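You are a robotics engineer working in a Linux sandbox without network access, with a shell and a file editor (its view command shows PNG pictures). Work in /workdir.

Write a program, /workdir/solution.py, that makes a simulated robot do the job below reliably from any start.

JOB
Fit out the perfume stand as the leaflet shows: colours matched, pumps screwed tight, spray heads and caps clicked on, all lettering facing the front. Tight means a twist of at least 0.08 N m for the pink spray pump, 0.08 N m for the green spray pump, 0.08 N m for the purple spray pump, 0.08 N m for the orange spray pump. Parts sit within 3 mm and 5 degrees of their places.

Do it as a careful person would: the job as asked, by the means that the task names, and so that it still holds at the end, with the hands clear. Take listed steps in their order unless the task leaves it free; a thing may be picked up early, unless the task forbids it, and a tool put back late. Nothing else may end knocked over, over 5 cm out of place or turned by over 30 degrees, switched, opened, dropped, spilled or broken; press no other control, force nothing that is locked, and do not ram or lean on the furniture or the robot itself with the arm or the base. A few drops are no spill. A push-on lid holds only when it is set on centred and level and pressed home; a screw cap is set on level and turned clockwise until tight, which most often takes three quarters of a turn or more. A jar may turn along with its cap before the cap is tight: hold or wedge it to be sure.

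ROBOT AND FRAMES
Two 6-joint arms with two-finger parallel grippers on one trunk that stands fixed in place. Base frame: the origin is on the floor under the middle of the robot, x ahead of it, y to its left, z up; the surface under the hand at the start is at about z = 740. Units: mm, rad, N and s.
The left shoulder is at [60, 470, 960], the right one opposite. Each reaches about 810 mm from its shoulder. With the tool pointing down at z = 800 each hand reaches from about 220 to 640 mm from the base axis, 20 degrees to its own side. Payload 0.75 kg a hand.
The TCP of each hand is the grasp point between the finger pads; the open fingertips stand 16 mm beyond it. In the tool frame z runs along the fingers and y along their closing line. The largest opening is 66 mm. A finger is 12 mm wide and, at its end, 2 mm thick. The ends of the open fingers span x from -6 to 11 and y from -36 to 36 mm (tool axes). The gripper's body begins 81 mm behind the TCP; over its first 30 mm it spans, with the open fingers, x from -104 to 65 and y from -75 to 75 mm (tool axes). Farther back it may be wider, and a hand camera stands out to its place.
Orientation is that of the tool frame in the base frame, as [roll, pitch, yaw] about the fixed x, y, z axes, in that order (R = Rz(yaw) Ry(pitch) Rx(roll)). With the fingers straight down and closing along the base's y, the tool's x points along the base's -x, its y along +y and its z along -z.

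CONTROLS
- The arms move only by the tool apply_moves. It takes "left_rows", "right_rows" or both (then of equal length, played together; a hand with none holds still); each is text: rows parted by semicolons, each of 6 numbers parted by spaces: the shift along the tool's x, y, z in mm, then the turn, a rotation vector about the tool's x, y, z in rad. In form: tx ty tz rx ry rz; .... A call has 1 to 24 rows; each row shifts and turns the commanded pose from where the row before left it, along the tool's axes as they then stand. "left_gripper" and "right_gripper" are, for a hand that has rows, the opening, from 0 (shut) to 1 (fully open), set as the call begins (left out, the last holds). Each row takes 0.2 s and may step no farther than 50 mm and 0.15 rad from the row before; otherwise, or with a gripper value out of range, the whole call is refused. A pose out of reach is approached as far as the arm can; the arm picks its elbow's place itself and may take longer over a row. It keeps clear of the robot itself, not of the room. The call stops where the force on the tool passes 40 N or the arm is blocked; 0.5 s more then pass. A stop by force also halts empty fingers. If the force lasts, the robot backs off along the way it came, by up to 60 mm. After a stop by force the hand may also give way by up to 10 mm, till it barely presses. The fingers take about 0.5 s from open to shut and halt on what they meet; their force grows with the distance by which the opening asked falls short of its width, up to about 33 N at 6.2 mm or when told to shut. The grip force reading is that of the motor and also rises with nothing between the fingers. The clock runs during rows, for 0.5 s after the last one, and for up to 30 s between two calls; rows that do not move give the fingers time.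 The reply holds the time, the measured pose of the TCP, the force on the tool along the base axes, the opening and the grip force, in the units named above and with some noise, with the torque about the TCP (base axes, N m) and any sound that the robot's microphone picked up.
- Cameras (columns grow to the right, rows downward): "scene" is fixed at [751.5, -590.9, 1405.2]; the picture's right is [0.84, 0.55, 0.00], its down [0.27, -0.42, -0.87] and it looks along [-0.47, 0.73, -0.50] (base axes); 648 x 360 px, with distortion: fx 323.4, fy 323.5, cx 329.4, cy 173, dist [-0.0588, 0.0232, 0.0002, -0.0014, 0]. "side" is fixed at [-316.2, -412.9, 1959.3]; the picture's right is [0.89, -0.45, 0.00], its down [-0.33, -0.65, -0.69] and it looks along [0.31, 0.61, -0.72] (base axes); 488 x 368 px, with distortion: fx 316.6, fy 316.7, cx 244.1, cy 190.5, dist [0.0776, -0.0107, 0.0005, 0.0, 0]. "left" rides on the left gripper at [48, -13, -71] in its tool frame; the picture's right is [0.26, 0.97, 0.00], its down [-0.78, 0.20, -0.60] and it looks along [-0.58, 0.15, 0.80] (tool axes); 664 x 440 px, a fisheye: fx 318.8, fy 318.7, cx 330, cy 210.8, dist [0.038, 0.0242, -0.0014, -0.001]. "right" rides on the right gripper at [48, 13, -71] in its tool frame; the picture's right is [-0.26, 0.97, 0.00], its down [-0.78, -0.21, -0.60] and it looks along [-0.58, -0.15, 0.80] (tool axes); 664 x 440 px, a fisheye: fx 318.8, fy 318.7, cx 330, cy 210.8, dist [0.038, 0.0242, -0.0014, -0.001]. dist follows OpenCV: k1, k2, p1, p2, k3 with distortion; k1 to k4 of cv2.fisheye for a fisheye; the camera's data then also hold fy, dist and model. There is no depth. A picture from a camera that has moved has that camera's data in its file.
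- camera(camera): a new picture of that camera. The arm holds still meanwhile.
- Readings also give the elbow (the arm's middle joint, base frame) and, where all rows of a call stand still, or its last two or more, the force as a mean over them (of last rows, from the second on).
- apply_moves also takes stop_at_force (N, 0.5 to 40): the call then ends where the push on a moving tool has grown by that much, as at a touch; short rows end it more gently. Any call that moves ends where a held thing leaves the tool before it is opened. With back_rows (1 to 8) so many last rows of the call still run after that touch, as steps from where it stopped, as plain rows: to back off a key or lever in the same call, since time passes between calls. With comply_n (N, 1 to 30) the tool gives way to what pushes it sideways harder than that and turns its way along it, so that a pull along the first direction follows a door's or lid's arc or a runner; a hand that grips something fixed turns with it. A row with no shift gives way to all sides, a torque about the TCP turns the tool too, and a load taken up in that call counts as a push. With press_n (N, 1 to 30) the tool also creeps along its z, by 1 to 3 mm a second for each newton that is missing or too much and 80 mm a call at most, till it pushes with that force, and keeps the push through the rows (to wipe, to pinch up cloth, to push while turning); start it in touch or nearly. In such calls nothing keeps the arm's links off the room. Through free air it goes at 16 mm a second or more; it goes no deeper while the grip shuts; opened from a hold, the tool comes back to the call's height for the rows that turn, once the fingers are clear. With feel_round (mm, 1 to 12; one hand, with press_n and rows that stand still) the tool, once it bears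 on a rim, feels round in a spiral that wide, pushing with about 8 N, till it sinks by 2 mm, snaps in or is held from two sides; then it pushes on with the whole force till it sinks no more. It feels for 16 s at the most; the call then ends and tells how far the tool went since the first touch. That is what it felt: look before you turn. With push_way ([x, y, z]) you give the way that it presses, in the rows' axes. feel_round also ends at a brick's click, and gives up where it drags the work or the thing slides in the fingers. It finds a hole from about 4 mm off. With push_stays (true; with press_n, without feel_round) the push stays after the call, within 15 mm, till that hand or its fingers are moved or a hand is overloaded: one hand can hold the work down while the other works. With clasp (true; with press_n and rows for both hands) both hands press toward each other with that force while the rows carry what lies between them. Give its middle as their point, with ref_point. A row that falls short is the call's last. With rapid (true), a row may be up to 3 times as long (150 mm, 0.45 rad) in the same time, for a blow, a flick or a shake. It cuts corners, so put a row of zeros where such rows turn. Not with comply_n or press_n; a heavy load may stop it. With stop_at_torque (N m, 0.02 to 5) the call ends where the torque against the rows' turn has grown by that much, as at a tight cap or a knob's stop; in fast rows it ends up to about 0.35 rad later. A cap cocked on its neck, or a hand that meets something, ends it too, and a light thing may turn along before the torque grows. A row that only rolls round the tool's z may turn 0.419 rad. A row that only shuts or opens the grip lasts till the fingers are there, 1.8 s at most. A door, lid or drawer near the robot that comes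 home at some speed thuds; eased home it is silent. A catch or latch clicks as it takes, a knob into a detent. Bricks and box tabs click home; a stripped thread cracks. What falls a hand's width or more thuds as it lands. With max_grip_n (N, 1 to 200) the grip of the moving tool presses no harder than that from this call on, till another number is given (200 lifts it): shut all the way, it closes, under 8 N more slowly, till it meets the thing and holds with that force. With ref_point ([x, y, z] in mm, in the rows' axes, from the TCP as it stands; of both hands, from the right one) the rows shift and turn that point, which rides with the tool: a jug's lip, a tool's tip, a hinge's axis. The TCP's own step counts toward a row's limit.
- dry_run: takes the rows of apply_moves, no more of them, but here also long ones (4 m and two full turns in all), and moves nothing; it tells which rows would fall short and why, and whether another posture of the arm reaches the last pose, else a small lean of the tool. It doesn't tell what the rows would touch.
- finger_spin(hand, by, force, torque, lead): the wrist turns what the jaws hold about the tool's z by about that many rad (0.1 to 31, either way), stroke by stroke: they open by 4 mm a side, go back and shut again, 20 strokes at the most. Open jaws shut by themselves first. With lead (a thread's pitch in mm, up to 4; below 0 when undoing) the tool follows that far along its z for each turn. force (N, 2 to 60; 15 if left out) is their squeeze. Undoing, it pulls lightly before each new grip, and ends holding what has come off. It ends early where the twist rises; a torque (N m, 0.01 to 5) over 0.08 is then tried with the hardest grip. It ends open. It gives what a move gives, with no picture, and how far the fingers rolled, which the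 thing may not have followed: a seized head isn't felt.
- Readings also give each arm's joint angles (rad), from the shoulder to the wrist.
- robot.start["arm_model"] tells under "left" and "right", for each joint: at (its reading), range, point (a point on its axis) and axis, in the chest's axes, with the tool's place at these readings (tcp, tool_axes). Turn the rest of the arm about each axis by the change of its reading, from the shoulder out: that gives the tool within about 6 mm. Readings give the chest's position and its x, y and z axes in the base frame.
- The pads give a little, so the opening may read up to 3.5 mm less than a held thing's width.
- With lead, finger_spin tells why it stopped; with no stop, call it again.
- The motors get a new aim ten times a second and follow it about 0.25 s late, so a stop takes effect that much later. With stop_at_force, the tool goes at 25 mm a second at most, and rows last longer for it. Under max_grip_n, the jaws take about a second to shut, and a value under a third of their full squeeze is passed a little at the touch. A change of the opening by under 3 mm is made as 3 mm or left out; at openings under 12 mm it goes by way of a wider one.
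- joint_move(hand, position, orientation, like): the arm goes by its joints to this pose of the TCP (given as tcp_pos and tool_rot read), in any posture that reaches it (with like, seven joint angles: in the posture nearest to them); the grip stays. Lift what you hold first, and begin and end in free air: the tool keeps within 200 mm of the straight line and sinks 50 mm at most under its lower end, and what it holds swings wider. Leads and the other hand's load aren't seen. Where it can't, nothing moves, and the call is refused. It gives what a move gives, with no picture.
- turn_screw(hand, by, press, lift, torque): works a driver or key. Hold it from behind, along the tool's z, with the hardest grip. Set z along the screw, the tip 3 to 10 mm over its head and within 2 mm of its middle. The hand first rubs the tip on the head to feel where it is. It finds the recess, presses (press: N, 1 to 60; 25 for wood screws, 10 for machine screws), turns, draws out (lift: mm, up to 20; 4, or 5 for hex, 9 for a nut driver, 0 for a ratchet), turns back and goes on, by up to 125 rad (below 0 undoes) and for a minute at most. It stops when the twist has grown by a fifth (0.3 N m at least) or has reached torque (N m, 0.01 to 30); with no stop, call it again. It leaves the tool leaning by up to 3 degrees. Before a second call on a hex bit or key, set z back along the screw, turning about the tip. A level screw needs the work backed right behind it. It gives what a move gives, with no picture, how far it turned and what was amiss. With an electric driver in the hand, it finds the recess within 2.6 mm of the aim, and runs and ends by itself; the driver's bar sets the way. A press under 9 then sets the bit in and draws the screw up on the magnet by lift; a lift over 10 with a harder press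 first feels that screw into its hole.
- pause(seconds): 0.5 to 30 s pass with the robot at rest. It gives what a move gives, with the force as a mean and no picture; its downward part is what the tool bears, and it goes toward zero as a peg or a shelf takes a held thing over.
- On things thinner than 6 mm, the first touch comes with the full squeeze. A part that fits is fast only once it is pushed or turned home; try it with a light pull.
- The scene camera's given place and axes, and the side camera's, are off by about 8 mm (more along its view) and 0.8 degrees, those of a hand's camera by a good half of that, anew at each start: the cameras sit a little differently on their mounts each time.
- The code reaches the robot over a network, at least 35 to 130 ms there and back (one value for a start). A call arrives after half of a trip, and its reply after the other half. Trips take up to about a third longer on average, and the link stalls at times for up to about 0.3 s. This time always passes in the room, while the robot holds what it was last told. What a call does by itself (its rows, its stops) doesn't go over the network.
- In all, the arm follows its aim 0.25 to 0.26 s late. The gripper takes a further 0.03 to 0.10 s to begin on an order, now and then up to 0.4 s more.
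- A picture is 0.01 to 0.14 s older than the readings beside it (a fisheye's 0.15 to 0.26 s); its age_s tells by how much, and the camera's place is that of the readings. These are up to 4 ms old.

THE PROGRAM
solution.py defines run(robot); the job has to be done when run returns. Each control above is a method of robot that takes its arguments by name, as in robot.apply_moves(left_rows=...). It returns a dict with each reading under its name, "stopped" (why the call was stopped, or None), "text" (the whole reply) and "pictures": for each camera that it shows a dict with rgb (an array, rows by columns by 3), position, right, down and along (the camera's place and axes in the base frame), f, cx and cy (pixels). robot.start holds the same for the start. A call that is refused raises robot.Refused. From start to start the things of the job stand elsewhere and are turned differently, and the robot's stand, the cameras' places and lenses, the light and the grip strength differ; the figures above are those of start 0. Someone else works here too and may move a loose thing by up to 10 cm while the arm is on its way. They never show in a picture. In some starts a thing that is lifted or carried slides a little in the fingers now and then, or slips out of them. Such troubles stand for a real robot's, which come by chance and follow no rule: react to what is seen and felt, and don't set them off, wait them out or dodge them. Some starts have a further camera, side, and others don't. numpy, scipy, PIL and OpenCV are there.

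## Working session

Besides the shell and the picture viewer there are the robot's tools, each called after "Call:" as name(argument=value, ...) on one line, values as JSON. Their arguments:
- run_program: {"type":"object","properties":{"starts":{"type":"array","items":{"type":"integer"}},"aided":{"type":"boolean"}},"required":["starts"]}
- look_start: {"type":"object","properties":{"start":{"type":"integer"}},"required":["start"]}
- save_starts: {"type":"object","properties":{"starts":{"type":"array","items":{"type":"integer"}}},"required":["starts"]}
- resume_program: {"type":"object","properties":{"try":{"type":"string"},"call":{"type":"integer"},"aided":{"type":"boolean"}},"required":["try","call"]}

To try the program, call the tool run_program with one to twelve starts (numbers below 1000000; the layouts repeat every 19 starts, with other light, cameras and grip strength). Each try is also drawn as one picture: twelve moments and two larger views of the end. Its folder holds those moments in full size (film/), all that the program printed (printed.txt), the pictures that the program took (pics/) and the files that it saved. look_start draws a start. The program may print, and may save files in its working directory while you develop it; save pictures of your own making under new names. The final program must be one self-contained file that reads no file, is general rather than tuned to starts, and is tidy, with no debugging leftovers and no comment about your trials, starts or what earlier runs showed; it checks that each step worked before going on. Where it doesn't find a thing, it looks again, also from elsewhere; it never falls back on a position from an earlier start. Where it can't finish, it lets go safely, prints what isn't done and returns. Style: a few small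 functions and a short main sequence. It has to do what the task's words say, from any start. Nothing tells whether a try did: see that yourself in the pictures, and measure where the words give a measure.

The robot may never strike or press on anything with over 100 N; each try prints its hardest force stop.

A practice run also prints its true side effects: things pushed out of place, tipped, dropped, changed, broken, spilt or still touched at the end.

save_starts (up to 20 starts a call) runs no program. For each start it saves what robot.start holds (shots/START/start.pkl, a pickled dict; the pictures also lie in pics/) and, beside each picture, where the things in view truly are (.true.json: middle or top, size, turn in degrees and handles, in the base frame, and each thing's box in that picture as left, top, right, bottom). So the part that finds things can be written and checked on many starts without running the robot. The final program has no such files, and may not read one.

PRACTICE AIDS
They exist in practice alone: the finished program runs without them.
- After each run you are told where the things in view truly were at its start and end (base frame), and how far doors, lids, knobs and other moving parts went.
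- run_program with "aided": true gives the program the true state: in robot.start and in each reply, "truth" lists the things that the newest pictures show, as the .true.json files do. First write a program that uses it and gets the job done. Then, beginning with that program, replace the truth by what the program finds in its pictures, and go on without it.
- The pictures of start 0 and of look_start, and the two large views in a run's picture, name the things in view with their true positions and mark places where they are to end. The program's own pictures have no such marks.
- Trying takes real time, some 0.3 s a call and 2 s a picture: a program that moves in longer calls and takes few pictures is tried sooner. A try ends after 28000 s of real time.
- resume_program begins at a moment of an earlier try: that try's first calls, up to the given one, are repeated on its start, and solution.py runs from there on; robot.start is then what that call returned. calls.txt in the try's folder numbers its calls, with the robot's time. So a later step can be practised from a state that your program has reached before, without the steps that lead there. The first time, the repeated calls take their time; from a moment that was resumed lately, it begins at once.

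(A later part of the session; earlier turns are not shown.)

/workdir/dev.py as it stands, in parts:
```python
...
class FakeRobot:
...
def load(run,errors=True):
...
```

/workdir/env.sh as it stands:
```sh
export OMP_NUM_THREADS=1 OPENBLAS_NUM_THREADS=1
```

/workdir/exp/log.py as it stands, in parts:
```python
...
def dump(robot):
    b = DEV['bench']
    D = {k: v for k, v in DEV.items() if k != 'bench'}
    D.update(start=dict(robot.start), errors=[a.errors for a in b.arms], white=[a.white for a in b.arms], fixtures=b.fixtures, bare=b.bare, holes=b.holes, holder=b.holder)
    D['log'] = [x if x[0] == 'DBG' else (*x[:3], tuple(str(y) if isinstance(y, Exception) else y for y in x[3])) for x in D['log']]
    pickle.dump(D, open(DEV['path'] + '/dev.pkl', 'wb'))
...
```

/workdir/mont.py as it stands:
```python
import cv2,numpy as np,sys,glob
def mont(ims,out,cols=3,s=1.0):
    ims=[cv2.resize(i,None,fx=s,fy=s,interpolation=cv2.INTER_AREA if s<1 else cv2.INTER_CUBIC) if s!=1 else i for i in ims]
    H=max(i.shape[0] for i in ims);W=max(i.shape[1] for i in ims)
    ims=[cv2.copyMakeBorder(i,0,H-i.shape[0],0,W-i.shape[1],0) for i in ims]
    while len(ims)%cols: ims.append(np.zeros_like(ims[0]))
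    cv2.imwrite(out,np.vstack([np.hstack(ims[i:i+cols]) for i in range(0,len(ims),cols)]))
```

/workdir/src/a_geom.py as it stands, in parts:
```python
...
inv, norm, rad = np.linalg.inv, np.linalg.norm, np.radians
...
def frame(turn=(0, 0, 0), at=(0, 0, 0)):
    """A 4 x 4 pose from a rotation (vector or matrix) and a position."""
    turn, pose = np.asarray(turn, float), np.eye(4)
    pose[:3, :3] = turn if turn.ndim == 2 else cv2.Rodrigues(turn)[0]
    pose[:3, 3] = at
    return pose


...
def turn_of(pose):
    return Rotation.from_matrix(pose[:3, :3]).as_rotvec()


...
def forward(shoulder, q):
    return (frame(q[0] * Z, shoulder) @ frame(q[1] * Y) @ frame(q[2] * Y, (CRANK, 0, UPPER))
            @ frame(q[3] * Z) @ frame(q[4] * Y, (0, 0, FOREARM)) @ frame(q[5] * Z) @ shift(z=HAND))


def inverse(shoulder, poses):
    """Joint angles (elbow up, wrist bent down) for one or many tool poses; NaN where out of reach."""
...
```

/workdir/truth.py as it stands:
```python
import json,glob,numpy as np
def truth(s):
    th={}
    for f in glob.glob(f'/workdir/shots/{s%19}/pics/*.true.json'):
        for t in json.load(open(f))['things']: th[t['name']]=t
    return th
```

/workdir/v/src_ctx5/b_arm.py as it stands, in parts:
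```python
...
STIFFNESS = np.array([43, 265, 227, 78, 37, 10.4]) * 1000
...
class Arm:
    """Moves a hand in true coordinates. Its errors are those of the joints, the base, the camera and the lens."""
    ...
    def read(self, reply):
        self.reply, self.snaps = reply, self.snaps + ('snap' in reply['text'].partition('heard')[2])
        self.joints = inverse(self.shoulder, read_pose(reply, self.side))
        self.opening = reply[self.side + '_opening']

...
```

```bash
cd /workdir && . ./env.sh && cat > t33.py <<'E'
from dev import *
def rows_of(k):
    side='left' if 'left_rows' in k else 'right'
    return side,np.array([[float(x) for x in r.split()] for r in k[side+'_rows'].split(';')])
def seqs(run):
    D=pickle.load(open(f'runs/{run}/dev.pkl','rb'))
    arms={h:Arm(FakeRobot(D['start']),h) for h in ('left','right')}
    cmd={h:forward(a.shoulder,a.joints) for h,a in arms.items()}
    out=[]
    for c,k,r in D['moves']:
        side,rows=rows_of(k);a=arms[side]
        q0=a.joints.copy();a.read(r)
        out.append(dict(c=c,side=side,rows=rows,q0=q0,q=a.joints.copy(),k=k,r=r,t=r['time'],sh=a.shoulder))
    return D,out
if __name__=='__main__':
    D,out=seqs(sys.argv[1]);lo,hi=map(int,sys.argv[2:4])
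    for m in out:
        if lo<=m['c']<=hi:
            P=forward(m['sh'],m['q0'])
            P0=P.copy()
            for row in m['rows']: P=P@frame(row[3:],row[:3])
            da=inverse(m['sh'],P)-m['q0']
            print(m['c'],'%.1f'%m['t'],len(m['rows']),'rot' if abs(m['rows'][:,3:]).sum()>1e-3 else '   ','daim',np.round(da*1000,1),'dq',np.round((m['q']-m['q0'])*1000,1),'dcmd',P[:3,3]-P0[:3,3],'dtcp',forward(m['sh'],m['q'])[:3,3]-P0[:3,3])
E
timeout 100 python t33.py 018_start38 77 100; timeout 100 python t33.py 018_start38 227 266
```

```text
77 167.1 4 rot daim [ 55.3  -1.7  82.6  10.4 -94.7  62.5] dq [ 50.3  -3.   67.9   1.6 -83.6  51.1] dcmd [ 26.64  21.61 -23.11] dtcp [ 24.1  17.4 -18. ]
79 168.2 2 rot daim [ -9.8  56.4  22.7   7.6 -31.1 -17. ] dq [ -1.8  18.5  19.8   6.  -31.7  -2. ] dcmd [ -7.96   3.52 -39.24] dtcp [ -0.7   1.  -16.3]
80 169.0 1     daim [-1.2 -0.1  5.9  0.2 -5.8 -1.4] dq [ -2.6   2.6  13.1   0.5 -12.4  -2.8] dcmd [-0.83 -0.07 -1.67] dtcp [-2.   0.3 -5.3]
81 170.0 2     daim [  7.2  12.3 -36.3  -0.9  23.9   8. ] dq [  1.2   8.1 -18.1   1.8  14.7  -0.9] dcmd [ 5.32 -0.3   3.62] dtcp [ 1.4 -0.1  0.6]
82 170.8 1     daim [-6.7  6.2 -5.2  0.7 -0.9 -7. ] dq [-1.3  5.8 -5.5 -1.7  1.3  1.3] dcmd [-2.6  -2.88 -2.  ] dtcp [-0.6 -1.  -1.7]
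83 171.6 1     daim [ 6.7  1.9 -1.6 -0.7 -0.5  6.9] dq [ 1.9  1.8 -1.3  0.  -0.4 -0.1] dcmd [ 3.18  2.09 -0.64] dtcp [ 1.   0.5 -0.6]
84 172.7 3     daim [ -1.1  -0.   37.2   0.4 -37.2  -2. ] dq [  0.5  -1.3  11.6  -1.5 -22.7   2.2] dcmd [ -2.29   1.98 -10.76] dtcp [ 0.9 -1.2 -2.4]
85 173.7 2 rot daim [ -0.7 -22.6  -6.6  -3.9   3.8  -0.2] dq [-0.9 -0.   0.1  2.5  0.2 -1.8] dcmd [ 1.52 -3.94 15.28] dtcp [-0.1  0.  -0. ]
86 174.9 3 rot daim [ -0.1 -46.6 -28.9  -0.   50.3   0. ] dq [  0.3 -17.7 -20.3  -0.9  42.4   1.6] dcmd [ 2.04 -2.74 35.32] dtcp [-0.3  0.5 15.8]
87 176.7 6 rot daim [  40.5  107.1 -215.1   -3.6  147.9   39. ] dq [  36.8   51.3 -193.8   -1.6  136.7   32.6] dcmd [24.96  6.02  1.35] dtcp [25.8  2.1 28.2]
89 178.7 6 rot daim [ -98.7 -129.2  177.6   17.3  -88.1 -105. ] dq [-92.1 -73.8 142.8  15.  -65.9 -96.5] dcmd [-51.52 -23.3   21.57] dtcp [-49.1 -20.6  -0.3]
91 180.1 3 rot daim [ 62.8   0.7  75.8 -27.8 -80.8  78.4] dq [ 57.3  -5.9  80.3 -27.7 -85.   69.7] dcmd [ 23.5   21.08 -22.75] dtcp [ 21.2  18.8 -20.2]
93 181.1 1 rot daim [ -7.8  63.9   0.   20.1 -12.4 -16.1] dq [ -3.1  22.2   2.6  15.8 -14.   -7. ] dcmd [ -4.35   4.52 -36.86] dtcp [  0.5   1.2 -13.4]
94 181.9 1     daim [ -0.3  11.7 -28.7  -0.1  17.    0.1] dq [ -1.3  13.3 -13.7   2.2   6.1  -0.6] dcmd [ 1.58 -2.36  1.76] dtcp [ 0.2 -0.8 -3.6]
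95 182.7 1     daim [ 2.3  4.5 -2.9 -0.2 -1.7  2.3] dq [-0.2  6.4 -6.9  0.4  1.5 -0.2] dcmd [ 1.35  0.39 -1.71] dtcp [ 0.4 -0.6 -1.6]
96 183.5 1     daim [  2.6  -8.9  19.5  -0.2 -10.6   2.4] dq [-0.   1.8  3.8 -0.4 -1.1 -0.8] dcmd [-0.01  2.5  -0.62] dtcp [-0.7  0.8 -2.2]
97 184.3 1     daim [  0.3  13.  -16.6  -0.1   3.6   0.4] dq [ 0.4 -0.1  1.6  0.2 -3.8  1.2] dcmd [ 1.34 -1.49 -2.55] dtcp [ 0.4 -0.1 -0.4]
98 185.3 2     daim [ -0.8  -2.2  36.    0.4 -33.8  -1.8] dq [ -0.1   1.3  23.1  -1.1 -31.3  -1.6] dcmd [-2.17  2.13 -9.19] dtcp [-0.5  0.1 -7.3]
99 186.5 3     daim [ -5.1  15.3  16.1   0.9 -31.3  -6.1] dq [ -1.3  14.7   9.7   1.7 -26.9  -2.7] dcmd [ -2.71  -1.14 -13.24] dtcp [ -0.2  -0.6 -11. ]
100 187.7 3 rot daim [-0.   9.8  5.5  0.1 -3.1 -0. ] dq [ -0.2  -0.    7.    1.1 -10.4  -0.9] dcmd [-1.53  2.06 -7.32] dtcp [ 0.1  0.  -1.9]
227 356.3 3 rot daim [ 58.6 -12.1  24.4 -18.5  15.8  74.8] dq [ 54.  -13.7  28.4 -13.9   9.5  67.7] dcmd [-29.26  13.28  -1.29] dtcp [-27.5  12.6  -1.5]
229 357.4 1 rot daim [ -7.9  59.   -1.1  12.9 -19.6 -15.9] dq [ -2.1  28.1 -13.3   3.   -1.   -0.5] dcmd [  1.77  -1.24 -34.17] dtcp [  1.3   0.7 -12.3]
230 358.4 2     daim [  6.8  13.5 -38.4  -0.8  25.    6.4] dq [  3.8  12.7 -34.   -0.   21.4   0.4] dcmd [-1.83  4.06  3.84] dtcp [-0.6  3.   3. ]
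231 359.6 2     daim [ -9.2 -10.1  32.5   1.2 -22.5  -8.9] dq [ -4.4  -0.8  24.7   0.3 -20.9  -1.1] dcmd [ 3.23 -4.47 -3.99] dtcp [ 1.5 -2.3 -7. ]
232 360.4 1     daim [ 7.3 -0.8  2.8 -1.  -1.9  7.4] dq [ 2.2 -0.7 10.6  0.4 -7.9 -1.7] dcmd [-3.43  2.32 -0.38] dtcp [-1.5  0.3 -2.8]
233 361.1 1     daim [ -7.1  11.5 -15.9   0.9   4.2  -7.3] dq [-2.3  2.7 -3.4  0.2  2.6 -0.4] dcmd [ 4.27 -1.   -1.82] dtcp [ 1.1 -0.8 -0.6]
234 362.1 1     daim [ 7.2  2.1 -3.1 -0.9  1.2  7.3] dq [ 2.  -0.7 -0.2 -0.4 -1.1  2. ] dcmd [-3.14  2.67 -0.24] dtcp [-0.7  0.9  0.5]
235 363.1 2     daim [ -6.   -8.4  29.7   0.7 -21.4  -5.7] dq [ -0.8   2.2   6.9   0.  -10.1  -0.6] dcmd [ 1.79 -3.35 -4.1 ] dtcp [ 0.6 -0.  -3.3]
236 364.3 3     daim [  1.    0.3  47.2  -0.3 -47.4   1.9] dq [ -0.7  -3.3  38.1   1.3 -44.   -0.4] dcmd [ -1.19  -0.64 -14.25] dtcp [ 0.4  0.3 -9.3]
237 365.3 2 rot daim [  1.1 -14.8  -6.6  -2.    3.8  -1.2] dq [ -0.1  -1.8  15.3   1.3 -10.6  -8.2] dcmd [ 0.89  1.69 10.93] dtcp [-0.9 -0.9 -3.6]
238 366.7 4 rot daim [ -0.1 -39.6 -70.2   0.2  87.   -2.6] dq [  0.2 -27.7 -49.4   1.   76.1  -0.2] dcmd [ 0.33  0.34 44.09] dtcp [-1.5 -1.6 30.5]
239 368.3 5 rot daim [  50.3  102.7 -123.3   -9.5   56.1   52.6] dq [  47.9   69.3 -141.8  -11.9   67.9   45.7] dcmd [-18.81  22.14 -22.67] dtcp [-15.3  24.    3.2]
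241 370.1 5 rot daim [-105.   -86.8   87.6   27.8  -47.  -103.4] dq [-100.8  -60.1  100.9   27.3  -54.9  -93.9] dcmd [ 44.16 -37.25  24.57] dtcp [ 41.  -37.3   4.4]
243 371.6 3 rot daim [ 60.  -22.8  51.9 -27.8 -28.8  66.8] dq [ 57.7 -19.1  47.7 -27.9 -27.1  57.3] dcmd [-26.22  15.63  -2.65] dtcp [-24.9  15.1  -3.5]
245 372.5 1 rot daim [-10.   54.3   6.4  16.8 -10.9 -13.3] dq [-3.1 17.   0.9  9.  -4.5 -0.6] dcmd [  0.33  -4.01 -34.07] dtcp [ -0.1  -0.3 -10.3]
246 373.3 1     daim [ -1.1  13.4 -33.7   0.2  20.3  -1.5] dq [ -1.3   8.9 -12.5   2.6   6.4  -2.8] dcmd [1.82 1.43 2.51] dtcp [ 0.7  0.5 -1.4]
247 374.1 1     daim [ -1.1  -4.6  24.    0.1 -19.4  -0.8] dq [-1.4  1.4  1.5 -0.3 -7.9 -0.3] dcmd [-0.09 -1.19 -4.57] dtcp [ 1.4  0.4 -1.1]
248 374.9 1     daim [ 6.2 -4.7 13.  -0.9 -8.3  6.4] dq [  0.2  -2.4  21.3  -1.5 -11.8  -0.3] dcmd [-3.32  1.4  -1.26] dtcp [-1.1 -1.8 -5.2]
249 375.7 1     daim [  1.2  14.3 -18.6  -0.1   4.3   1.1] dq [ 0.6  2.5 -4.2  2.  -0.4 -0.8] dcmd [ 0.75  2.15 -2.55] dtcp [-0.1  1.1 -0.1]
250 376.7 2     daim [ -2.   -8.2  32.6   0.2 -24.4  -1.6] dq [  0.7   2.1   1.3  -0.6 -10.4   0.9] dcmd [-0.17 -2.11 -5.09] dtcp [ 0.7  1.5 -1.4]
251 377.7 2 rot daim [ -0.3 -14.6  -6.7  -2.7   3.9  -0.6] dq [-0.3 -0.7  1.6 -0.6  4.2 -0.2] dcmd [ 1.53  0.91 10.78] dtcp [-0.4 -1.1 -0.2]
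252 378.9 3 rot daim [  0.  -27.8 -63.9   0.   71.1  -0. ] dq [ -0.4  -7.7 -41.3   2.4  54.9   0.4] dcmd [ 0.36  0.46 35.52] dtcp [-1.1 -1.2 16.6]
253 380.5 5 rot daim [ 50.   88.8 -91.2 -13.9  32.5  53.7] dq [ 47.7  49.3 -95.5 -19.3  38.5  53.9] dcmd [-18.59  20.7  -24.22] dtcp [-15.3  21.3   0.8]
255 382.2 5 rot daim [-104.1  -82.3   75.7   33.8  -42.3 -116. ] dq [-100.6  -50.    77.2   33.3  -50.1 -114.4] dcmd [ 43.29 -35.48  25.56] dtcp [ 41.7 -34.2   6. ]
257 383.7 3 rot daim [ 59.4 -18.4  41.2 -25.3 -11.6  66.4] dq [ 54.6 -21.7  48.1 -21.3 -18.4  58.9] dcmd [-27.19  14.65  -2.21] dtcp [-25.5  13.5  -2.4]
259 384.7 1 rot daim [ -7.9  59.2 -14.1  13.8  -5.6 -15.6] dq [ -2.3  23.3 -12.8   6.1   1.1  -2.3] dcmd [  1.68  -1.05 -30.55] dtcp [ 0.8  0.8 -9.7]
260 385.5 1     daim [  3.3 -15.5  21.5  -0.5  -5.9   3.4] dq [0.3 2.4 1.6 0.3 1.  0.3] dcmd [-2.91 -0.87  2.35] dtcp [-0.6 -0.4 -2. ]
261 386.5 2     daim [ -3.2   1.2  13.7   0.4 -14.9  -3. ] dq [ -0.7   0.7  10.7   0.1 -11.4  -0.6] dcmd [ 1.43 -1.12 -4.76] dtcp [ 0.3 -0.3 -3.6]
262 387.2 1     daim [ 6.   1.4  7.4 -0.9 -8.7  6.2] dq [  1.5  -0.3  10.8  -0.2 -10.6   1.6] dcmd [-2.7   2.03 -3.01] dtcp [-0.8  0.3 -3.1]
263 388.2 2     daim [ -5.9  15.3 -15.5   0.9   0.1  -6.1] dq [  0.    9.4 -14.   -0.1   2.6   0. ] dcmd [ 4.04 -0.2  -4.05] dtcp [ 1.1  1.5 -1.1]
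264 389.4 3     daim [ -0.9 -25.8  12.    0.2  13.8  -1.1] dq [-1.5 -0.1 11.9  1.3  5.1 -1.7] dcmd [-1.74 -3.21 11.02] dtcp [-1.6 -3.3 -4. ]
265 390.4 2 rot daim [ 2.4  3.4 -6.6 -2.8 -3.7  4.9] dq [ 0.  -0.2  6.2  0.9 -8.1 -0.1] dcmd [0.44 2.09 0.25] dtcp [ 0.   0.3 -1.7]
266 392.0 4 rot daim [ -0.1 -31.8 -84.2   0.   88.2   0.1] dq [  0.4 -15.8 -89.7  -1.8  95.6   1.3] dcmd [ 0.94  1.15 44.02] dtcp [ 0.4  0.3 36.1]
```

```bash
cd /workdir && . ./env.sh && cat > t34.py <<'E'
from t33 import *
def jac(sh,q):
    P=forward(sh,q);J=np.zeros((6,6))
    for i in range(6):
        Q=forward(sh,q+1e-6*np.eye(6)[i]);J[:3,i]=(Q[:3,3]-P[:3,3])/1e-6;J[3:,i]=turn_of(Q@inv(P))/1e-6
    return J
def tau(m):
    s=m['side'];w=np.r_[m['r'][s+'_contact_force'],np.array(m['r'][s+'_wrist_torque'])*1000]
    return -jac(m['sh'],m['q']).T@w
def daim(m,lead=0):
    P=forward(m['sh'],m['q0']+lead)
    for row in m['rows']: P=P@frame(row[3:],row[:3])
    return inverse(m['sh'],P)-m['q0']-lead
if __name__=='__main__':
    D,out=seqs(sys.argv[1]);lo,hi=map(int,sys.argv[2:4]);last=0
    for m in out:
        l=tau(m)/STIFFNESS
        if lo<=m['c']<=hi:
            da=daim(m,last);dq=m['q']-m['q0']
            print(m['c'],len(m['rows']),'rot' if abs(m['rows'][:,3:]).sum()>1e-3 else '   ','lead',np.round(l*1000,1),'dq',np.round(dq*1000,1),'resid',np.round((l-last-(da-dq))*1000,1))
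        last=l
E
timeout 100 python t34.py 018_start38 77 100; timeout 100 python t34.py 018_start38 227 266
```

```text
77 4 rot lead [  7.4   2.8  20.    2.2 106.4   6.9] dq [ 50.3  -3.   67.9   1.6 -83.6  51.1] resid [  0.7  13.1 -47.9 -13.8  -4.2   2.5]
79 2 rot lead [-6.1  7.8  7.8 -0.4 14.7  1.9] dq [ -1.8  18.5  19.8   6.  -31.7  -2. ] resid [ -5.7 -12.8 -54.7  -3.1 -72.8   9.5]
80 1     lead [-0.2  8.5 11.   0.1 31.8  0.7] dq [ -2.6   2.6  13.1   0.5 -12.4  -2.8] resid [ 4.6  3.5 10.2  0.8 10.7 -2.7]
81 2     lead [  -3.8  -11.   -25.8    0.4 -110.6    1. ] dq [  1.2   8.1 -18.1   1.8  14.7  -0.9] resid [  -9.6  -24.3  -18.     2.6 -151.6   -8.5]
82 1     lead [ -10.3  -12.2  -26.    -0.8 -110.2   -1.2] dq [-1.3  5.8 -5.5 -1.7  1.3  1.3] resid [-1.1 -2.7  2.1 -4.7  1.1  6.5]
83 1     lead [   0.7  -10.   -24.4    2.2 -109.     9.6] dq [ 1.9  1.8 -1.3  0.  -0.4 -0.1] resid [6.2 1.6 2.7 4.8 0.8 3.3]
84 3     lead [ 7.8 30.3 29.1  0.6 60.3  0.7] dq [  0.5  -1.3  11.6  -1.5 -22.7   2.2] resid [  8.7  33.   38.9  -3.8 178.9  -4.7]
85 2 rot lead [16.6  8.8 11.7  3.6 35.3 -0.7] dq [-0.9 -0.   0.1  2.5  0.2 -1.8] resid [  8.5  -3.9  -0.8   9.5 -33.5  -2.8]
86 3 rot lead [ -6.9 -16.8 -10.6  -0.4   0.    0. ] dq [  0.3 -17.7 -20.3  -0.9  42.4   1.6] resid [-22.9  -3.5  -0.3  -4.8 -49.9   2. ]
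87 6 rot lead [   7.5  -13.7  -27.4    1.1 -131.9    1.8] dq [  36.8   51.3 -193.8   -1.6  136.7   32.6] resid [  10.7  -54.9    9.2    4.8 -145.6   -4.8]
89 6 rot lead [ -7.1   3.   23.6  -1.4 132.6  -1.4] dq [-92.1 -73.8 142.8  15.  -65.9 -96.5] resid [ -7.3  88.3 -27.6 -24.7 312.9  13.3]
91 3 rot lead [ 11.2   1.9  20.3   0.7 109.2   0.6] dq [ 57.3  -5.9  80.3 -27.7 -85.   69.7] resid [ 12.4   7.9 -25.5  -8.6 -16.2  -1.5]
93 1 rot lead [8.5 7.8 5.5 2.2 1.2 1. ] dq [ -3.1  22.2   2.6  15.8 -14.   -7. ] resid [  2.1 -16.9 -50.5  -1.2 -90.2   7.6]
94 1     lead [  -8.1  -11.7  -26.3   -0.  -111.6   -0.6] dq [ -1.3  13.3 -13.7   2.2   6.1  -0.6] resid [ -17.6  -17.9  -16.9    0.  -123.6   -2.4]
95 1     lead [   3.9  -12.4  -25.9    2.7 -107.9    4.3] dq [-0.2  6.4 -6.9  0.4  1.5 -0.2] resid [ 9.4  0.2 -1.4  3.7  5.6  2.2]
96 1     lead [-6.5  6.3 10.8 -0.1 37.9  3.9] dq [-0.   1.8  3.8 -0.4 -1.1 -0.8] resid [-13.   29.   21.1  -2.6 155.7  -3.7]
97 1     lead [   0.    -9.9  -24.     1.3 -108.3    3.3] dq [ 0.4 -0.1  1.6  0.2 -3.8  1.2] resid [   6.5  -28.7  -18.     1.6 -152.7    0.2]
98 2     lead [ 0.2 10.  12.7  0.8 36.9  2.2] dq [ -0.1   1.3  23.1  -1.1 -31.3  -1.6] resid [  0.8  18.2  32.9  -2.3 143.6  -1.1]
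99 3     lead [-15.6   8.1   7.6  -2.1  12.3  -0.9] dq [ -1.3  14.7   9.7   1.7 -26.9  -2.7] resid [-12.1   0.  -16.2  -1.7 -17.9   0.3]
100 3 rot lead [-10.6  10.   -1.3  -0.9 -36.7   2.3] dq [ -0.2  -0.    7.    1.1 -10.4  -0.9] resid [  4.9  -7.5  -8.5   2.2 -55.9   2.3]
227 3 rot lead [  1.8   7.2  26.    0.3 145.    3.1] dq [ 54.  -13.7  28.4 -13.9   9.5  67.7] resid [-0.7  3.5 16.3 -2.5 49.  -0.5]
229 1 rot lead [  -6.9   -6.5  -19.6   -1.2 -106.3   -5. ] dq [ -2.1  28.1 -13.3   3.   -1.   -0.5] resid [  -2.7  -15.4 -116.6   -9.9 -203.1    5.3]
230 2     lead [   5.4  -13.2  -27.8    0.8 -136.2    1.8] dq [  3.8  12.7 -34.   -0.   21.4   0.4] resid [  9.3  -4.9  -8.    3.7 -32.    0.6]
231 2     lead [ 6.1 10.1 16.6  2.2 68.9 -4.2] dq [ -4.4  -0.8  24.7   0.3 -20.9  -1.1] resid [  5.5  29.3  42.   -1.1 204.5   2.2]
232 1     lead [ 2.5  8.6 17.   1.8 77.9  5.9] dq [ 2.2 -0.7 10.6  0.4 -7.9 -1.7] resid [-8.7 -1.3  7.9  0.2  3.2  1.1]
233 1     lead [  9.4  -8.5 -15.3   2.2 -69.6  -1.1] dq [-2.3  2.7 -3.4  0.2  2.6 -0.4] resid [  11.7  -24.5  -23.     0.4 -147.4   -0.2]
234 1     lead [  0.4  -8.3 -16.2  -0.2 -75.8   3.6] dq [ 2.  -0.7 -0.2 -0.4 -1.1  2. ] resid [-14.3  -2.7   2.4  -1.2  -8.6  -0.7]
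235 2     lead [-5.4 10.4 16.4 -0.1 66.2  0.9] dq [ -0.8   2.2   6.9   0.  -10.1  -0.6] resid [ -0.6  27.7  12.5  -1.2 152.1   2.5]
236 3     lead [-7.5 10.7 13.  -0.2 40.6  3.9] dq [ -0.7  -3.3  38.1   1.3 -44.   -0.4] resid [ -3.8   2.1 -22.2   1.4 -17.8   0.6]
237 2 rot lead [-9.1  8.3 20.9 -1.  99.6 -2.9] dq [ -0.1  -1.8  15.3   1.3 -10.6  -8.2] resid [ -2.9   7.9  35.3   2.5  41.8 -13.6]
238 4 rot lead [ -4.9 -14.3 -11.6  -1.5 -18.3  -3.4] dq [  0.2 -27.7 -49.4   1.   76.1  -0.2] resid [   4.4  -40.3   44.8    0.4 -155.8    2.4]
239 5 rot lead [   2.4  -13.9  -27.8   -0.4 -146.4    5.7] dq [  47.9   69.3 -141.8  -11.9   67.9   45.7] resid [   4.8  -38.   -24.     1.1 -122.2    2.1]
241 5 rot lead [  3.1   7.8  25.9   1.1 144.9  -1.2] dq [-100.8  -60.1  100.9   27.3  -54.9  -93.9] resid [  6.1  75.3   6.  -20.1 316.3   9.2]
243 3 rot lead [  4.6   7.5  26.4   0.8 144.    2.5] dq [ 57.7 -19.1  47.7 -27.9 -27.1  57.3] resid [ -0.7   5.   -3.7 -11.4  -0.3  -2. ]
245 1 rot lead [  3.7   0.5  -5.1   0.8 -40.2  -5.6] dq [-3.1 17.   0.9  9.  -4.5 -0.6] resid [   6.1  -16.   -93.4   -6.2 -149.7    1.9]
246 1     lead [  -0.8  -13.8  -28.6   -0.  -135.6   -2.3] dq [ -1.3   8.9 -12.5   2.6   6.4  -2.8] resid [  -4.8  -18.2   -2.9    1.5 -109.1    1.9]
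247 1     lead [-6.   8.4 11.5 -0.2 40.9 -4.4] dq [-1.4  1.4  1.5 -0.3 -7.9 -0.3] resid [ -5.5  24.4  24.4  -0.8 185.   -1.4]
248 1     lead [ 8.1 11.1 15.7  2.5 57.4  2.8] dq [  0.2  -2.4  21.3  -1.5 -11.8  -0.3] resid [ 8.1  5.3 12.1  1.8 13.1  0.6]
249 1     lead [   9.1  -12.2  -27.7    1.7 -134.     3.8] dq [ 0.6  2.5 -4.2  2.  -0.4 -0.8] resid [   0.4  -33.9  -31.7    1.2 -194.6   -1. ]
250 2     lead [-8.9 10.6 11.7 -1.2 33.2  2.3] dq [  0.7   2.1   1.3  -0.6 -10.4   0.9] resid [-15.4  29.2  14.8  -4.  178.4   1.2]
251 2 rot lead [ -1.7  -4.6  -4.7  -1.3 -15.7  -3.4] dq [-0.3 -0.7  1.6 -0.6  4.2 -0.2] resid [  7.2  -3.7  -3.6   1.9 -50.9  -5.2]
252 3 rot lead [-14.4 -13.5 -11.1  -2.2 -17.7  -4.1] dq [ -0.4  -7.7 -41.3   2.4  54.9   0.4] resid [-13.3  15.1   8.6   1.4 -14.5  -0.4]
253 5 rot lead [  2.2 -10.6 -19.6  -0.7 -99.3   4.2] dq [ 47.7  49.3 -95.5 -19.3  38.5  53.9] resid [ 14.3 -40.8  -3.6  -1.6 -80.6   8.3]
255 5 rot lead [ -9.5   9.8  26.7  -0.7 142.5   1.3] dq [-100.6  -50.    77.2   33.3  -50.1 -114.4] resid [ -7.3  71.2   6.1 -14.9 256.3   3.4]
257 3 rot lead [ -4.1   8.8  27.6  -0.7 147.   -0.2] dq [ 54.6 -21.7  48.1 -21.3 -18.4  58.9] resid [ 0.7 -3.7  9.2 -6.9 -3.8 -5.6]
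259 1 rot lead [ -12.1  -12.6  -25.8   -2.  -122.1   -3.1] dq [ -2.3  23.3 -12.8   6.1   1.1  -2.3] resid [  -2.2  -30.1 -107.3   -7.5 -234.4    8.1]
260 1     lead [ 5.1 10.  16.6  1.7 69.5 -0.1] dq [0.3 2.4 1.6 0.3 1.  0.3] resid [ 14.3  42.8  16.9   5.1 201.8  -0.3]
261 2     lead [-22.5   9.9  15.9  -2.8  64.5   0.5] dq [ -0.7   0.7  10.7   0.1 -11.4  -0.6] resid [-25.2   1.5  -7.4  -4.6   0.2   3. ]
262 1     lead [ 9.3 11.9 17.7  2.3 67.6 -0.3] dq [  1.5  -0.3  10.8  -0.2 -10.6   1.6] resid [27.4  1.6  3.   5.2  2.3 -5.3]
263 2     lead [ -11.5  -12.5  -27.4   -2.3 -131.9   -2.7] dq [  0.    9.4 -14.   -0.1   2.6   0. ] resid [ -14.9  -28.3  -48.1   -5.  -194.6    3.5]
264 3     lead [-17.3   7.4  22.2  -2.6 122.   -1.9] dq [-1.5 -0.1 11.9  1.3  5.1 -1.7] resid [ -6.5  55.4  28.7   0.7 256.2   0.1]
265 2 rot lead [  2.5   7.4  24.8  -0.  132.2  -1.4] dq [ 0.  -0.2  6.2  0.9 -8.1 -0.1] resid [17.5 -3.5 15.   5.8  6.2 -4.1]
266 4 rot lead [  1.9 -16.8 -13.6  -0.1 -22.5  -4. ] dq [  0.4 -15.8 -89.7  -1.8  95.6   1.3] resid [  -0.1  -50.7   37.    -1.6 -185.7   -0.9]
```

```bash
cd /workdir && . ./env.sh && cat > t35.py <<'E'
from t34 import *
S=[]
for run in sorted(glob.glob('runs/018_*')):
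    D,out=seqs(run[5:])
    tags={}
    for x in D['log']:
        if x[0]!='DBG' and x[3][0] in('glide','lead'): tags[x[0]]=x[3][0]
    cur=None
    for m in out:
        if tags.get(m['c'])=='lead': cur=[m];S.append((run,cur));m['da']=daim(m)
        elif tags.get(m['c'])=='glide' and cur is not None: m['da']=daim(m);cur.append(m)
        else: cur=None
pickle.dump(S,open('v/seq18.pkl','wb'))
print(len(S),sum(len(c) for _,c in S))
for j in range(6):
    same=[];rev=[];stuck=[]
    for run,c in S:
        for a,b in zip(c[1:],c[2:]):
            da,db=(a['q']-a['q0'])[j]*1000,(b['q']-b['q0'])[j]*1000
            dl=b['da'][j]*1000-db
            if abs(da)>3 and abs(db)>3:
                (same if da*db>0 else rev).append(dl*np.sign(db))
    print(j+1,'same n',len(same),np.percentile(same or [0],[5,25,50,75,95]),'rev n',len(rev),np.percentile(rev or [0],[5,25,50,75,95]))
E
timeout 200 python t35.py
```

```text
113 644
1 same n 0 [0. 0. 0. 0. 0.] rev n 50 [2.76 3.88 4.25 4.84 5.41]
2 same n 154 [-3.08 -1.36 -0.16  1.08  5.38] rev n 1 [-0.41 -0.41 -0.41 -0.41 -0.41]
3 same n 151 [-8.63 -3.15 -0.97  0.6   4.65] rev n 80 [ 5.77 11.93 13.68 15.36 19.54]
4 same n 16 [-5.78 -2.83 -0.14  3.36  6.11] rev n 6 [ 4.08  6.92  8.81 10.95 15.42]
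5 same n 184 [-6.12 -2.3  -0.62  1.32  4.91] rev n 59 [-0.32  5.87  7.37  8.69 11.14]
6 same n 29 [-4.98 -3.63 -1.06  1.73  6.28] rev n 26 [ 2.04  4.09  5.83  6.69 14.82]
```

```bash
cd /workdir && . ./env.sh && cat > t36.py <<'E'
from t34 import *
S=pickle.load(open('v/seq18.pkl','rb'))
band=np.array([2.2,19,6.8,4.3,3.7,3])
for run,c in S[:int(sys.argv[2])][int(sys.argv[1]):]:
    print(run[-2:],c[0]['side'],c[0]['c'],np.round(c[0]['q'],2))
    L=np.zeros(6)
    for i,m in enumerate(c):
        dq=(m['q']-m['q0'])*1000
        if i: L+=m['da']*1000-dq
        print('   ',len(m['rows']),'%.1f'%m['t'],' | '.join('%6.1f %6.1f'%(dq[j],L[j]) for j in (1,2,4,0)))
E
timeout 200 python t36.py 0 22
```

```text
38 left 66 [-0.19  0.65  1.49  0.13  0.96 -1.22]
    1 150.3   19.4    0.0 |    1.1    0.0 |  -20.2    0.0 |    4.8    0.0
    2 151.3   11.7   -2.3 |    5.9    0.5 |  -16.4    1.7 |   -4.2   -4.2
    1 152.1    3.2   -2.0 |    3.1   -0.3 |   -6.3    1.4 |    2.8    0.8
    2 153.1    8.8   -3.1 |   -8.5  -12.6 |    5.6    9.7 |   -0.4   -6.0
38 left 79 [-0.93  0.9   0.91  0.02  1.22  0.34]
    2 168.2   18.5    0.0 |   19.8    0.0 |  -31.7    0.0 |   -1.8    0.0
    1 169.0    2.6   -2.7 |   13.1   -7.1 |  -12.4    6.6 |   -2.6    1.3
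    2 170.0    8.1    1.6 |  -18.1  -25.4 |   14.7   15.8 |    1.2    7.3
    1 170.8    5.8    2.0 |   -5.5  -25.1 |    1.3   13.6 |   -1.3    1.9
    1 171.6    1.8    2.2 |   -1.3  -25.3 |   -0.4   13.5 |    1.9    6.7
    3 172.7   -1.3    3.5 |   11.6    0.3 |  -22.7   -1.0 |    0.5    5.0
38 left 93 [-0.93  0.9   0.92  0.02  1.22  0.34]
    1 181.1   22.2    0.0 |    2.6    0.0 |  -14.0    0.0 |   -3.1    0.0
    1 181.9   13.3   -1.6 |  -13.7  -15.0 |    6.1   10.9 |   -1.3    1.0
    1 182.7    6.4   -3.4 |   -6.9  -11.0 |    1.5    7.8 |   -0.2    3.5
    1 183.5    1.8  -14.1 |    3.8    4.6 |   -1.1   -1.7 |   -0.0    6.1
    1 184.3   -0.1   -1.0 |    1.6  -13.6 |   -3.8    5.7 |    0.4    6.1
    2 185.3    1.3   -4.5 |   23.1   -0.7 |  -31.3    3.2 |   -0.1    5.4
    3 186.5   14.7   -3.9 |    9.7    5.7 |  -26.9   -1.2 |   -1.3    1.6
38 left 110 [-0.34  0.22  2.23  0.04  0.67 -0.54]
    3 201.7   87.4    0.0 |   25.3    0.0 | -116.6    0.0 |    5.3    0.0
    2 202.7   12.0   -1.9 |    9.2   -0.4 |  -22.9    4.2 |   -5.1   -5.9
    1 203.5    3.2    1.4 |    5.4   -2.9 |   -8.7    3.3 |   -0.3    0.9
    1 204.3   11.1    1.4 |   -3.8  -18.2 |   -1.0   12.1 |   -0.3    2.1
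38 left 123 [-0.89  0.74  1.21  0.01  1.18  1.94]
    1 223.0    5.2    0.0 |   18.7    0.0 |  -32.1    0.0 |    6.7    0.0
    2 223.9    5.0   -0.4 |    8.9    1.0 |  -14.8    0.3 |   -0.1   -3.8
    1 224.8    3.6   -0.4 |    5.4    0.6 |   -9.0    0.6 |   -4.3   -0.0
    1 225.6    2.0    0.5 |    3.8   -2.4 |   -5.8    2.8 |    5.6    2.9
    2 226.5    4.5    2.5 |   -4.3  -22.8 |    6.7   14.3 |   -2.6   -1.9
    1 227.4    5.9    1.6 |  -10.8  -20.8 |    5.0   13.1 |    0.2    4.4
    2 228.4    7.8    8.2 |   -8.1  -20.3 |    2.8    3.5 |    1.0    3.5
38 left 138 [-0.9   0.74  1.2   0.02  1.18  1.93]
    1 238.1    8.0    0.0 |   12.0    0.0 |  -28.6    0.0 |   -3.0    0.0
    2 239.1    8.2   -2.5 |    5.7    3.2 |  -11.3   -3.4 |    2.1    6.1
    1 239.9    4.2   -2.1 |    2.1    2.5 |   -6.1   -3.3 |    0.6    6.0
    1 240.7    2.7   -1.4 |   -0.4    3.0 |   -2.5   -4.1 |   -0.0   -1.1
    2 241.7   10.9   -0.6 |    8.3    0.3 |  -21.7    0.3 |   -1.6    0.6
    3 242.9   21.0   -3.0 |    4.1    3.2 |  -21.4   -3.9 |   -0.6    0.1
38 left 154 [-0.34  0.53  1.68  0.03  0.92  1.11]
    1 257.3   32.0    0.0 |   -9.9    0.0 |  -10.1    0.0 |    1.1    0.0
    2 258.3    5.7   -3.7 |   10.5   18.0 |  -30.9    0.4 |    2.1   -0.2
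    1 259.0    0.6   -2.3 |   10.3   15.7 |  -10.4    0.9 |   -0.3   -6.3
    2 260.0    9.6   -3.8 |   -6.2    1.6 |    2.4   10.5 |    1.5   -1.5
38 left 166 [-0.87  0.58  1.51  0.06  1.04 -1.18]
    1 274.0   13.7    0.0 |    4.2    0.0 |  -26.8    0.0 |   -0.5    0.0
    2 275.0    8.0   -1.1 |   10.4    0.1 |  -19.7    1.9 |    4.7    2.9
    1 275.8    4.3   -1.2 |    5.6   -2.6 |   -9.0    4.2 |   -2.0   -3.7
    1 276.6    8.8   -2.9 |  -10.1  -14.5 |    8.6   10.4 |   -1.1    0.9
    2 277.6   19.3   -4.8 |  -10.6   -9.9 |   -1.2    0.2 |   -0.6    2.0
    4 279.0   12.2   -4.2 |   23.7    3.5 |  -49.0   -0.8 |    2.0    0.6
38 left 186 [-0.49  0.3   2.1   0.03  0.73 -1.26]
    1 302.4   24.3    0.0 |    6.0    0.0 |  -30.1    0.0 |   -4.6    0.0
    2 303.6   16.2   -3.0 |    0.8    3.2 |  -16.4   -1.0 |    3.0    5.5
    1 304.4    4.9   -2.0 |    4.1    3.3 |   -9.0   -2.0 |    0.8    5.0
    1 305.2    5.8   -2.1 |    2.0    2.1 |   -7.8   -0.7 |   -0.0   -1.0
38 left 198 [-0.82  0.43  1.78  0.04  0.91  0.45]
    1 318.2   14.1    0.0 |   10.9    0.0 |  -32.9    0.0 |   -6.5    0.0
    2 319.2   12.2   -2.1 |    2.7    2.3 |  -15.2   -0.4 |    6.8    4.9
    1 320.0    5.2   -2.7 |    2.5    3.8 |   -7.7   -1.1 |   -1.4   -1.0
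    1 320.8    2.2   -1.9 |    3.3    3.4 |   -5.5   -1.5 |   -1.2    0.1
    2 321.8    7.4   -4.5 |   -3.5  -12.4 |    1.9   10.9 |    0.0    6.1
    1 322.6    2.6   -5.4 |   -3.3  -11.2 |    0.7   10.6 |    1.6    5.9
    2 323.5   13.4   -4.2 |   -4.6  -12.1 |   -0.7    2.2 |    0.5    5.6
    4 324.9   12.9    0.4 |   23.9   -1.4 |  -53.5    3.7 |    2.0    4.3
38 right 217 [ 0.66  0.7   1.29 -0.02  0.99  0.04]
    2 343.4   31.7    0.0 |   11.1    0.0 |  -37.3    0.0 |   -4.5    0.0
    2 344.4    3.3    1.5 |   11.3   -1.9 |  -16.6    2.3 |   -0.0   -0.2
    1 345.2    5.9    0.9 |    1.1    0.2 |   -7.0    0.9 |   -0.4   -0.0
    1 346.0    1.9    1.3 |    3.3    0.3 |   -3.1   -1.5 |   -0.2    4.4
38 right 229 [ 0.94  0.87  0.74 -0.02  1.39  0.07]
    1 357.4   28.1    0.0 |  -13.3    0.0 |   -1.0    0.0 |   -2.1    0.0
    2 358.4   12.7    0.8 |  -34.0   -4.4 |   21.4    3.7 |    3.8    3.0
    2 359.6   -0.8   -8.4 |   24.7    3.4 |  -20.9    2.0 |   -4.4   -1.8
    1 360.4   -0.7   -8.5 |   10.6   -4.4 |   -7.9    8.0 |    2.2    3.3
    1 361.1    2.7    0.3 |   -3.4  -16.9 |    2.6    9.6 |   -2.3   -1.5
    1 362.1   -0.7    3.1 |   -0.2  -19.9 |   -1.1   11.9 |    2.0    3.8
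    2 363.1    2.2   -7.6 |    6.9    3.0 |  -10.1    0.6 |   -0.8   -1.4
    3 364.3   -3.3   -4.0 |   38.1   12.0 |  -44.0   -2.8 |   -0.7    0.3
38 right 245 [ 0.94  0.86  0.76 -0.02  1.38  0.07]
    1 372.5   17.0    0.0 |    0.9    0.0 |   -4.5    0.0 |   -3.1    0.0
    1 373.3    8.9    4.5 |  -12.5  -21.2 |    6.4   13.9 |   -1.3    0.2
    1 374.1    1.4   -1.5 |    1.5    1.3 |   -7.9    2.4 |   -1.4    0.5
    1 374.9   -2.4   -3.8 |   21.3   -7.0 |  -11.8    5.9 |    0.2    6.5
    1 375.7    2.5    8.0 |   -4.2  -21.4 |   -0.4   10.7 |    0.6    7.1
    2 376.7    2.1   -2.3 |    1.3    9.9 |  -10.4   -3.3 |    0.7    4.4
38 right 259 [ 0.94  0.87  0.74 -0.02  1.38  0.07]
    1 384.7   23.3    0.0 |  -12.8    0.0 |    1.1    0.0 |   -2.3    0.0
    1 385.5    2.4  -18.0 |    1.6   19.9 |    1.0   -6.9 |    0.3    2.9
    2 386.5    0.7  -17.5 |   10.7   22.9 |  -11.4  -10.4 |   -0.7    0.5
    1 387.2   -0.3  -15.8 |   10.8   19.4 |  -10.6   -8.5 |    1.5    5.0
    2 388.2    9.4   -9.9 |  -14.0   17.9 |    2.6  -11.0 |    0.0   -1.0
    3 389.4   -0.1  -35.7 |   11.9   18.0 |    5.1   -2.3 |   -1.5   -0.3
38 right 269 [ 0.67  0.64  1.23 -0.03  1.12  0.14]
    1 395.6    5.7    0.0 |    7.4    0.0 |  -13.9    0.0 |    4.9    0.0
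    2 396.6    6.3   -1.1 |    9.1   -0.2 |  -17.6    3.1 |   -5.1   -3.0
    2 397.6    1.5   -1.3 |    4.5    2.3 |   -3.8   -1.0 |    5.9    0.5
    2 398.6    1.8    0.2 |    4.0    1.1 |   -7.6    0.3 |   -4.4   -3.8
    1 399.4    1.6   -0.7 |    0.0    2.0 |    0.2   -1.2 |    2.4    2.3
    2 400.4   10.4   -3.1 |    6.1    6.7 |  -18.6   -1.7 |   -2.1   -2.2
    3 401.6    6.4    2.2 |   27.4   -0.8 |  -33.7    0.7 |    3.2    2.1
    3 402.8   24.8   -0.8 |    1.8    2.9 |  -26.6   -0.1 |   -2.6   -3.2
    3 404.0   14.1    0.2 |   13.1    3.2 |  -27.1   -1.3 |    2.3    1.4
    2 405.0    9.7   -2.5 |    0.5    6.7 |  -10.2   -2.4 |   -2.0   -4.0
38 right 288 [ 0.66  0.7   1.29 -0.02  0.99  0.08]
    2 417.3   24.1    0.0 |   18.2    0.0 |  -50.2    0.0 |   -2.6    0.0
    2 418.3    6.1   -0.9 |    8.5    4.6 |  -15.7   -2.6 |   -3.0    2.0
    2 419.3    3.8   -1.2 |    9.7    3.3 |  -12.4   -2.0 |    2.4    7.0
39 left 67 [-0.04  0.73  1.34  0.02  1.09  1.19]
    1 148.9   33.7    0.0 |  -20.4    0.0 |   -2.6    0.0 |   -3.1    0.0
    2 149.9    1.1   -4.4 |   10.3   18.2 |  -26.9    1.6 |    3.5    5.1
    2 150.9    0.0   -3.0 |   12.6   21.1 |  -12.7   -2.6 |   -1.4   -0.1
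    2 151.9    3.7   -1.6 |    6.8   20.0 |  -11.5   -1.8 |   -0.2    6.0
39 left 80 [-0.58  0.57  1.54  0.04  1.06 -1.81]
    1 166.4    4.3    0.0 |   17.4    0.0 |  -22.9    0.0 |    2.4    0.0
    2 167.4   10.9   -1.3 |    7.0    0.7 |  -16.2   -1.1 |    4.2   -2.2
    1 168.2    6.6   -2.4 |    2.0   -0.8 |   -7.3    0.3 |   -2.1   -7.7
    1 169.1    4.8   -0.2 |   -4.7  -18.0 |    6.3    9.0 |   -1.9   -6.0
    1 169.8    3.9   -0.9 |   -6.5  -16.4 |    2.1    8.4 |    1.9   -2.1
    1 170.8    0.6   -7.6 |   -0.0   -2.1 |   -0.7    0.8 |    1.8   -2.9
    2 171.8   -0.6    6.6 |    8.4    2.8 |  -17.4   -8.7 |    1.4   -3.0
39 left 95 [-0.58  0.57  1.53  0.04  1.06 -1.8 ]
    1 180.5   14.8    0.0 |    4.6    0.0 |  -13.6    0.0 |    4.4    0.0
    2 181.5   12.9   -3.6 |    1.2    5.2 |  -14.3   -1.6 |    3.7    0.2
    1 182.3    3.0   -4.7 |    6.2    6.5 |   -9.2   -1.8 |   -0.6   -0.1
    1 183.1    1.4   -4.0 |    2.6    6.5 |   -4.0   -2.6 |    0.3    0.3
    2 184.1   11.6   -2.3 |    7.3    4.3 |  -20.1   -0.8 |    0.2    0.3
    3 185.3   24.6   -4.7 |    6.5    4.7 |  -31.1    1.1 |    0.0    0.6
39 left 113 [-0.08  0.33  2.05  0.02  0.78  0.53]
    1 202.6   27.5    0.0 |    6.5    0.0 |  -33.2    0.0 |   -0.1    0.0
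    2 203.6   14.3   -2.3 |    6.5   -1.2 |  -21.2    3.8 |    4.8   -1.1
    1 204.4    6.8   -3.5 |    1.2   -1.8 |   -7.5    5.2 |   -0.1   -7.6
    1 205.2    5.4   -3.1 |   -0.6  -17.8 |    3.2   12.7 |   -1.3   -6.5
    1 206.0    3.6   -2.9 |   -7.0  -16.5 |    3.4   11.2 |    0.1   -0.7
39 left 126 [-0.68  0.62  1.43  0.02  1.11 -0.33]
    1 217.8   10.7    0.0 |    8.1    0.0 |  -23.5    0.0 |   -3.8    0.0
    2 218.8   12.8   -2.8 |    2.8    4.1 |  -13.7   -3.2 |   -4.9    2.2
    2 219.8    1.9   -0.9 |    8.6   -0.2 |  -12.4    1.0 |    3.3    7.3
    2 220.8   10.1   -3.1 |   -8.4  -13.5 |    7.8    7.2 |   -1.5    1.7
    1 221.6    1.8   -2.1 |    0.8  -18.7 |   -1.7   10.4 |    1.9    5.9
    1 222.4    4.2   -2.7 |   -6.8  -18.0 |    1.7   11.3 |   -1.4    1.4
    2 223.4    5.3    5.0 |   -7.9  -16.3 |    5.8   -1.2 |   -0.5    1.9
39 left 141 [-0.68  0.62  1.43  0.03  1.1  -0.33]
    1 232.0    5.3    0.0 |   11.7    0.0 |  -26.6    0.0 |   -7.5    0.0
    2 233.0    3.8    0.1 |   13.1    0.3 |  -16.8   -0.4 |   -2.1   -0.1
    1 233.8    3.1    2.3 |    3.0    0.1 |   -6.1   -2.4 |   -2.0    1.8
    1 234.6    3.9    3.5 |    2.7   -1.3 |   -6.6   -2.3 |    1.3    6.3
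    2 235.6   11.4    4.5 |    6.8   -2.9 |  -19.1   -0.8 |    0.3    3.9
    3 236.8   21.9    3.6 |    6.5   -2.1 |  -28.0   -0.9 |    0.1    3.4
```

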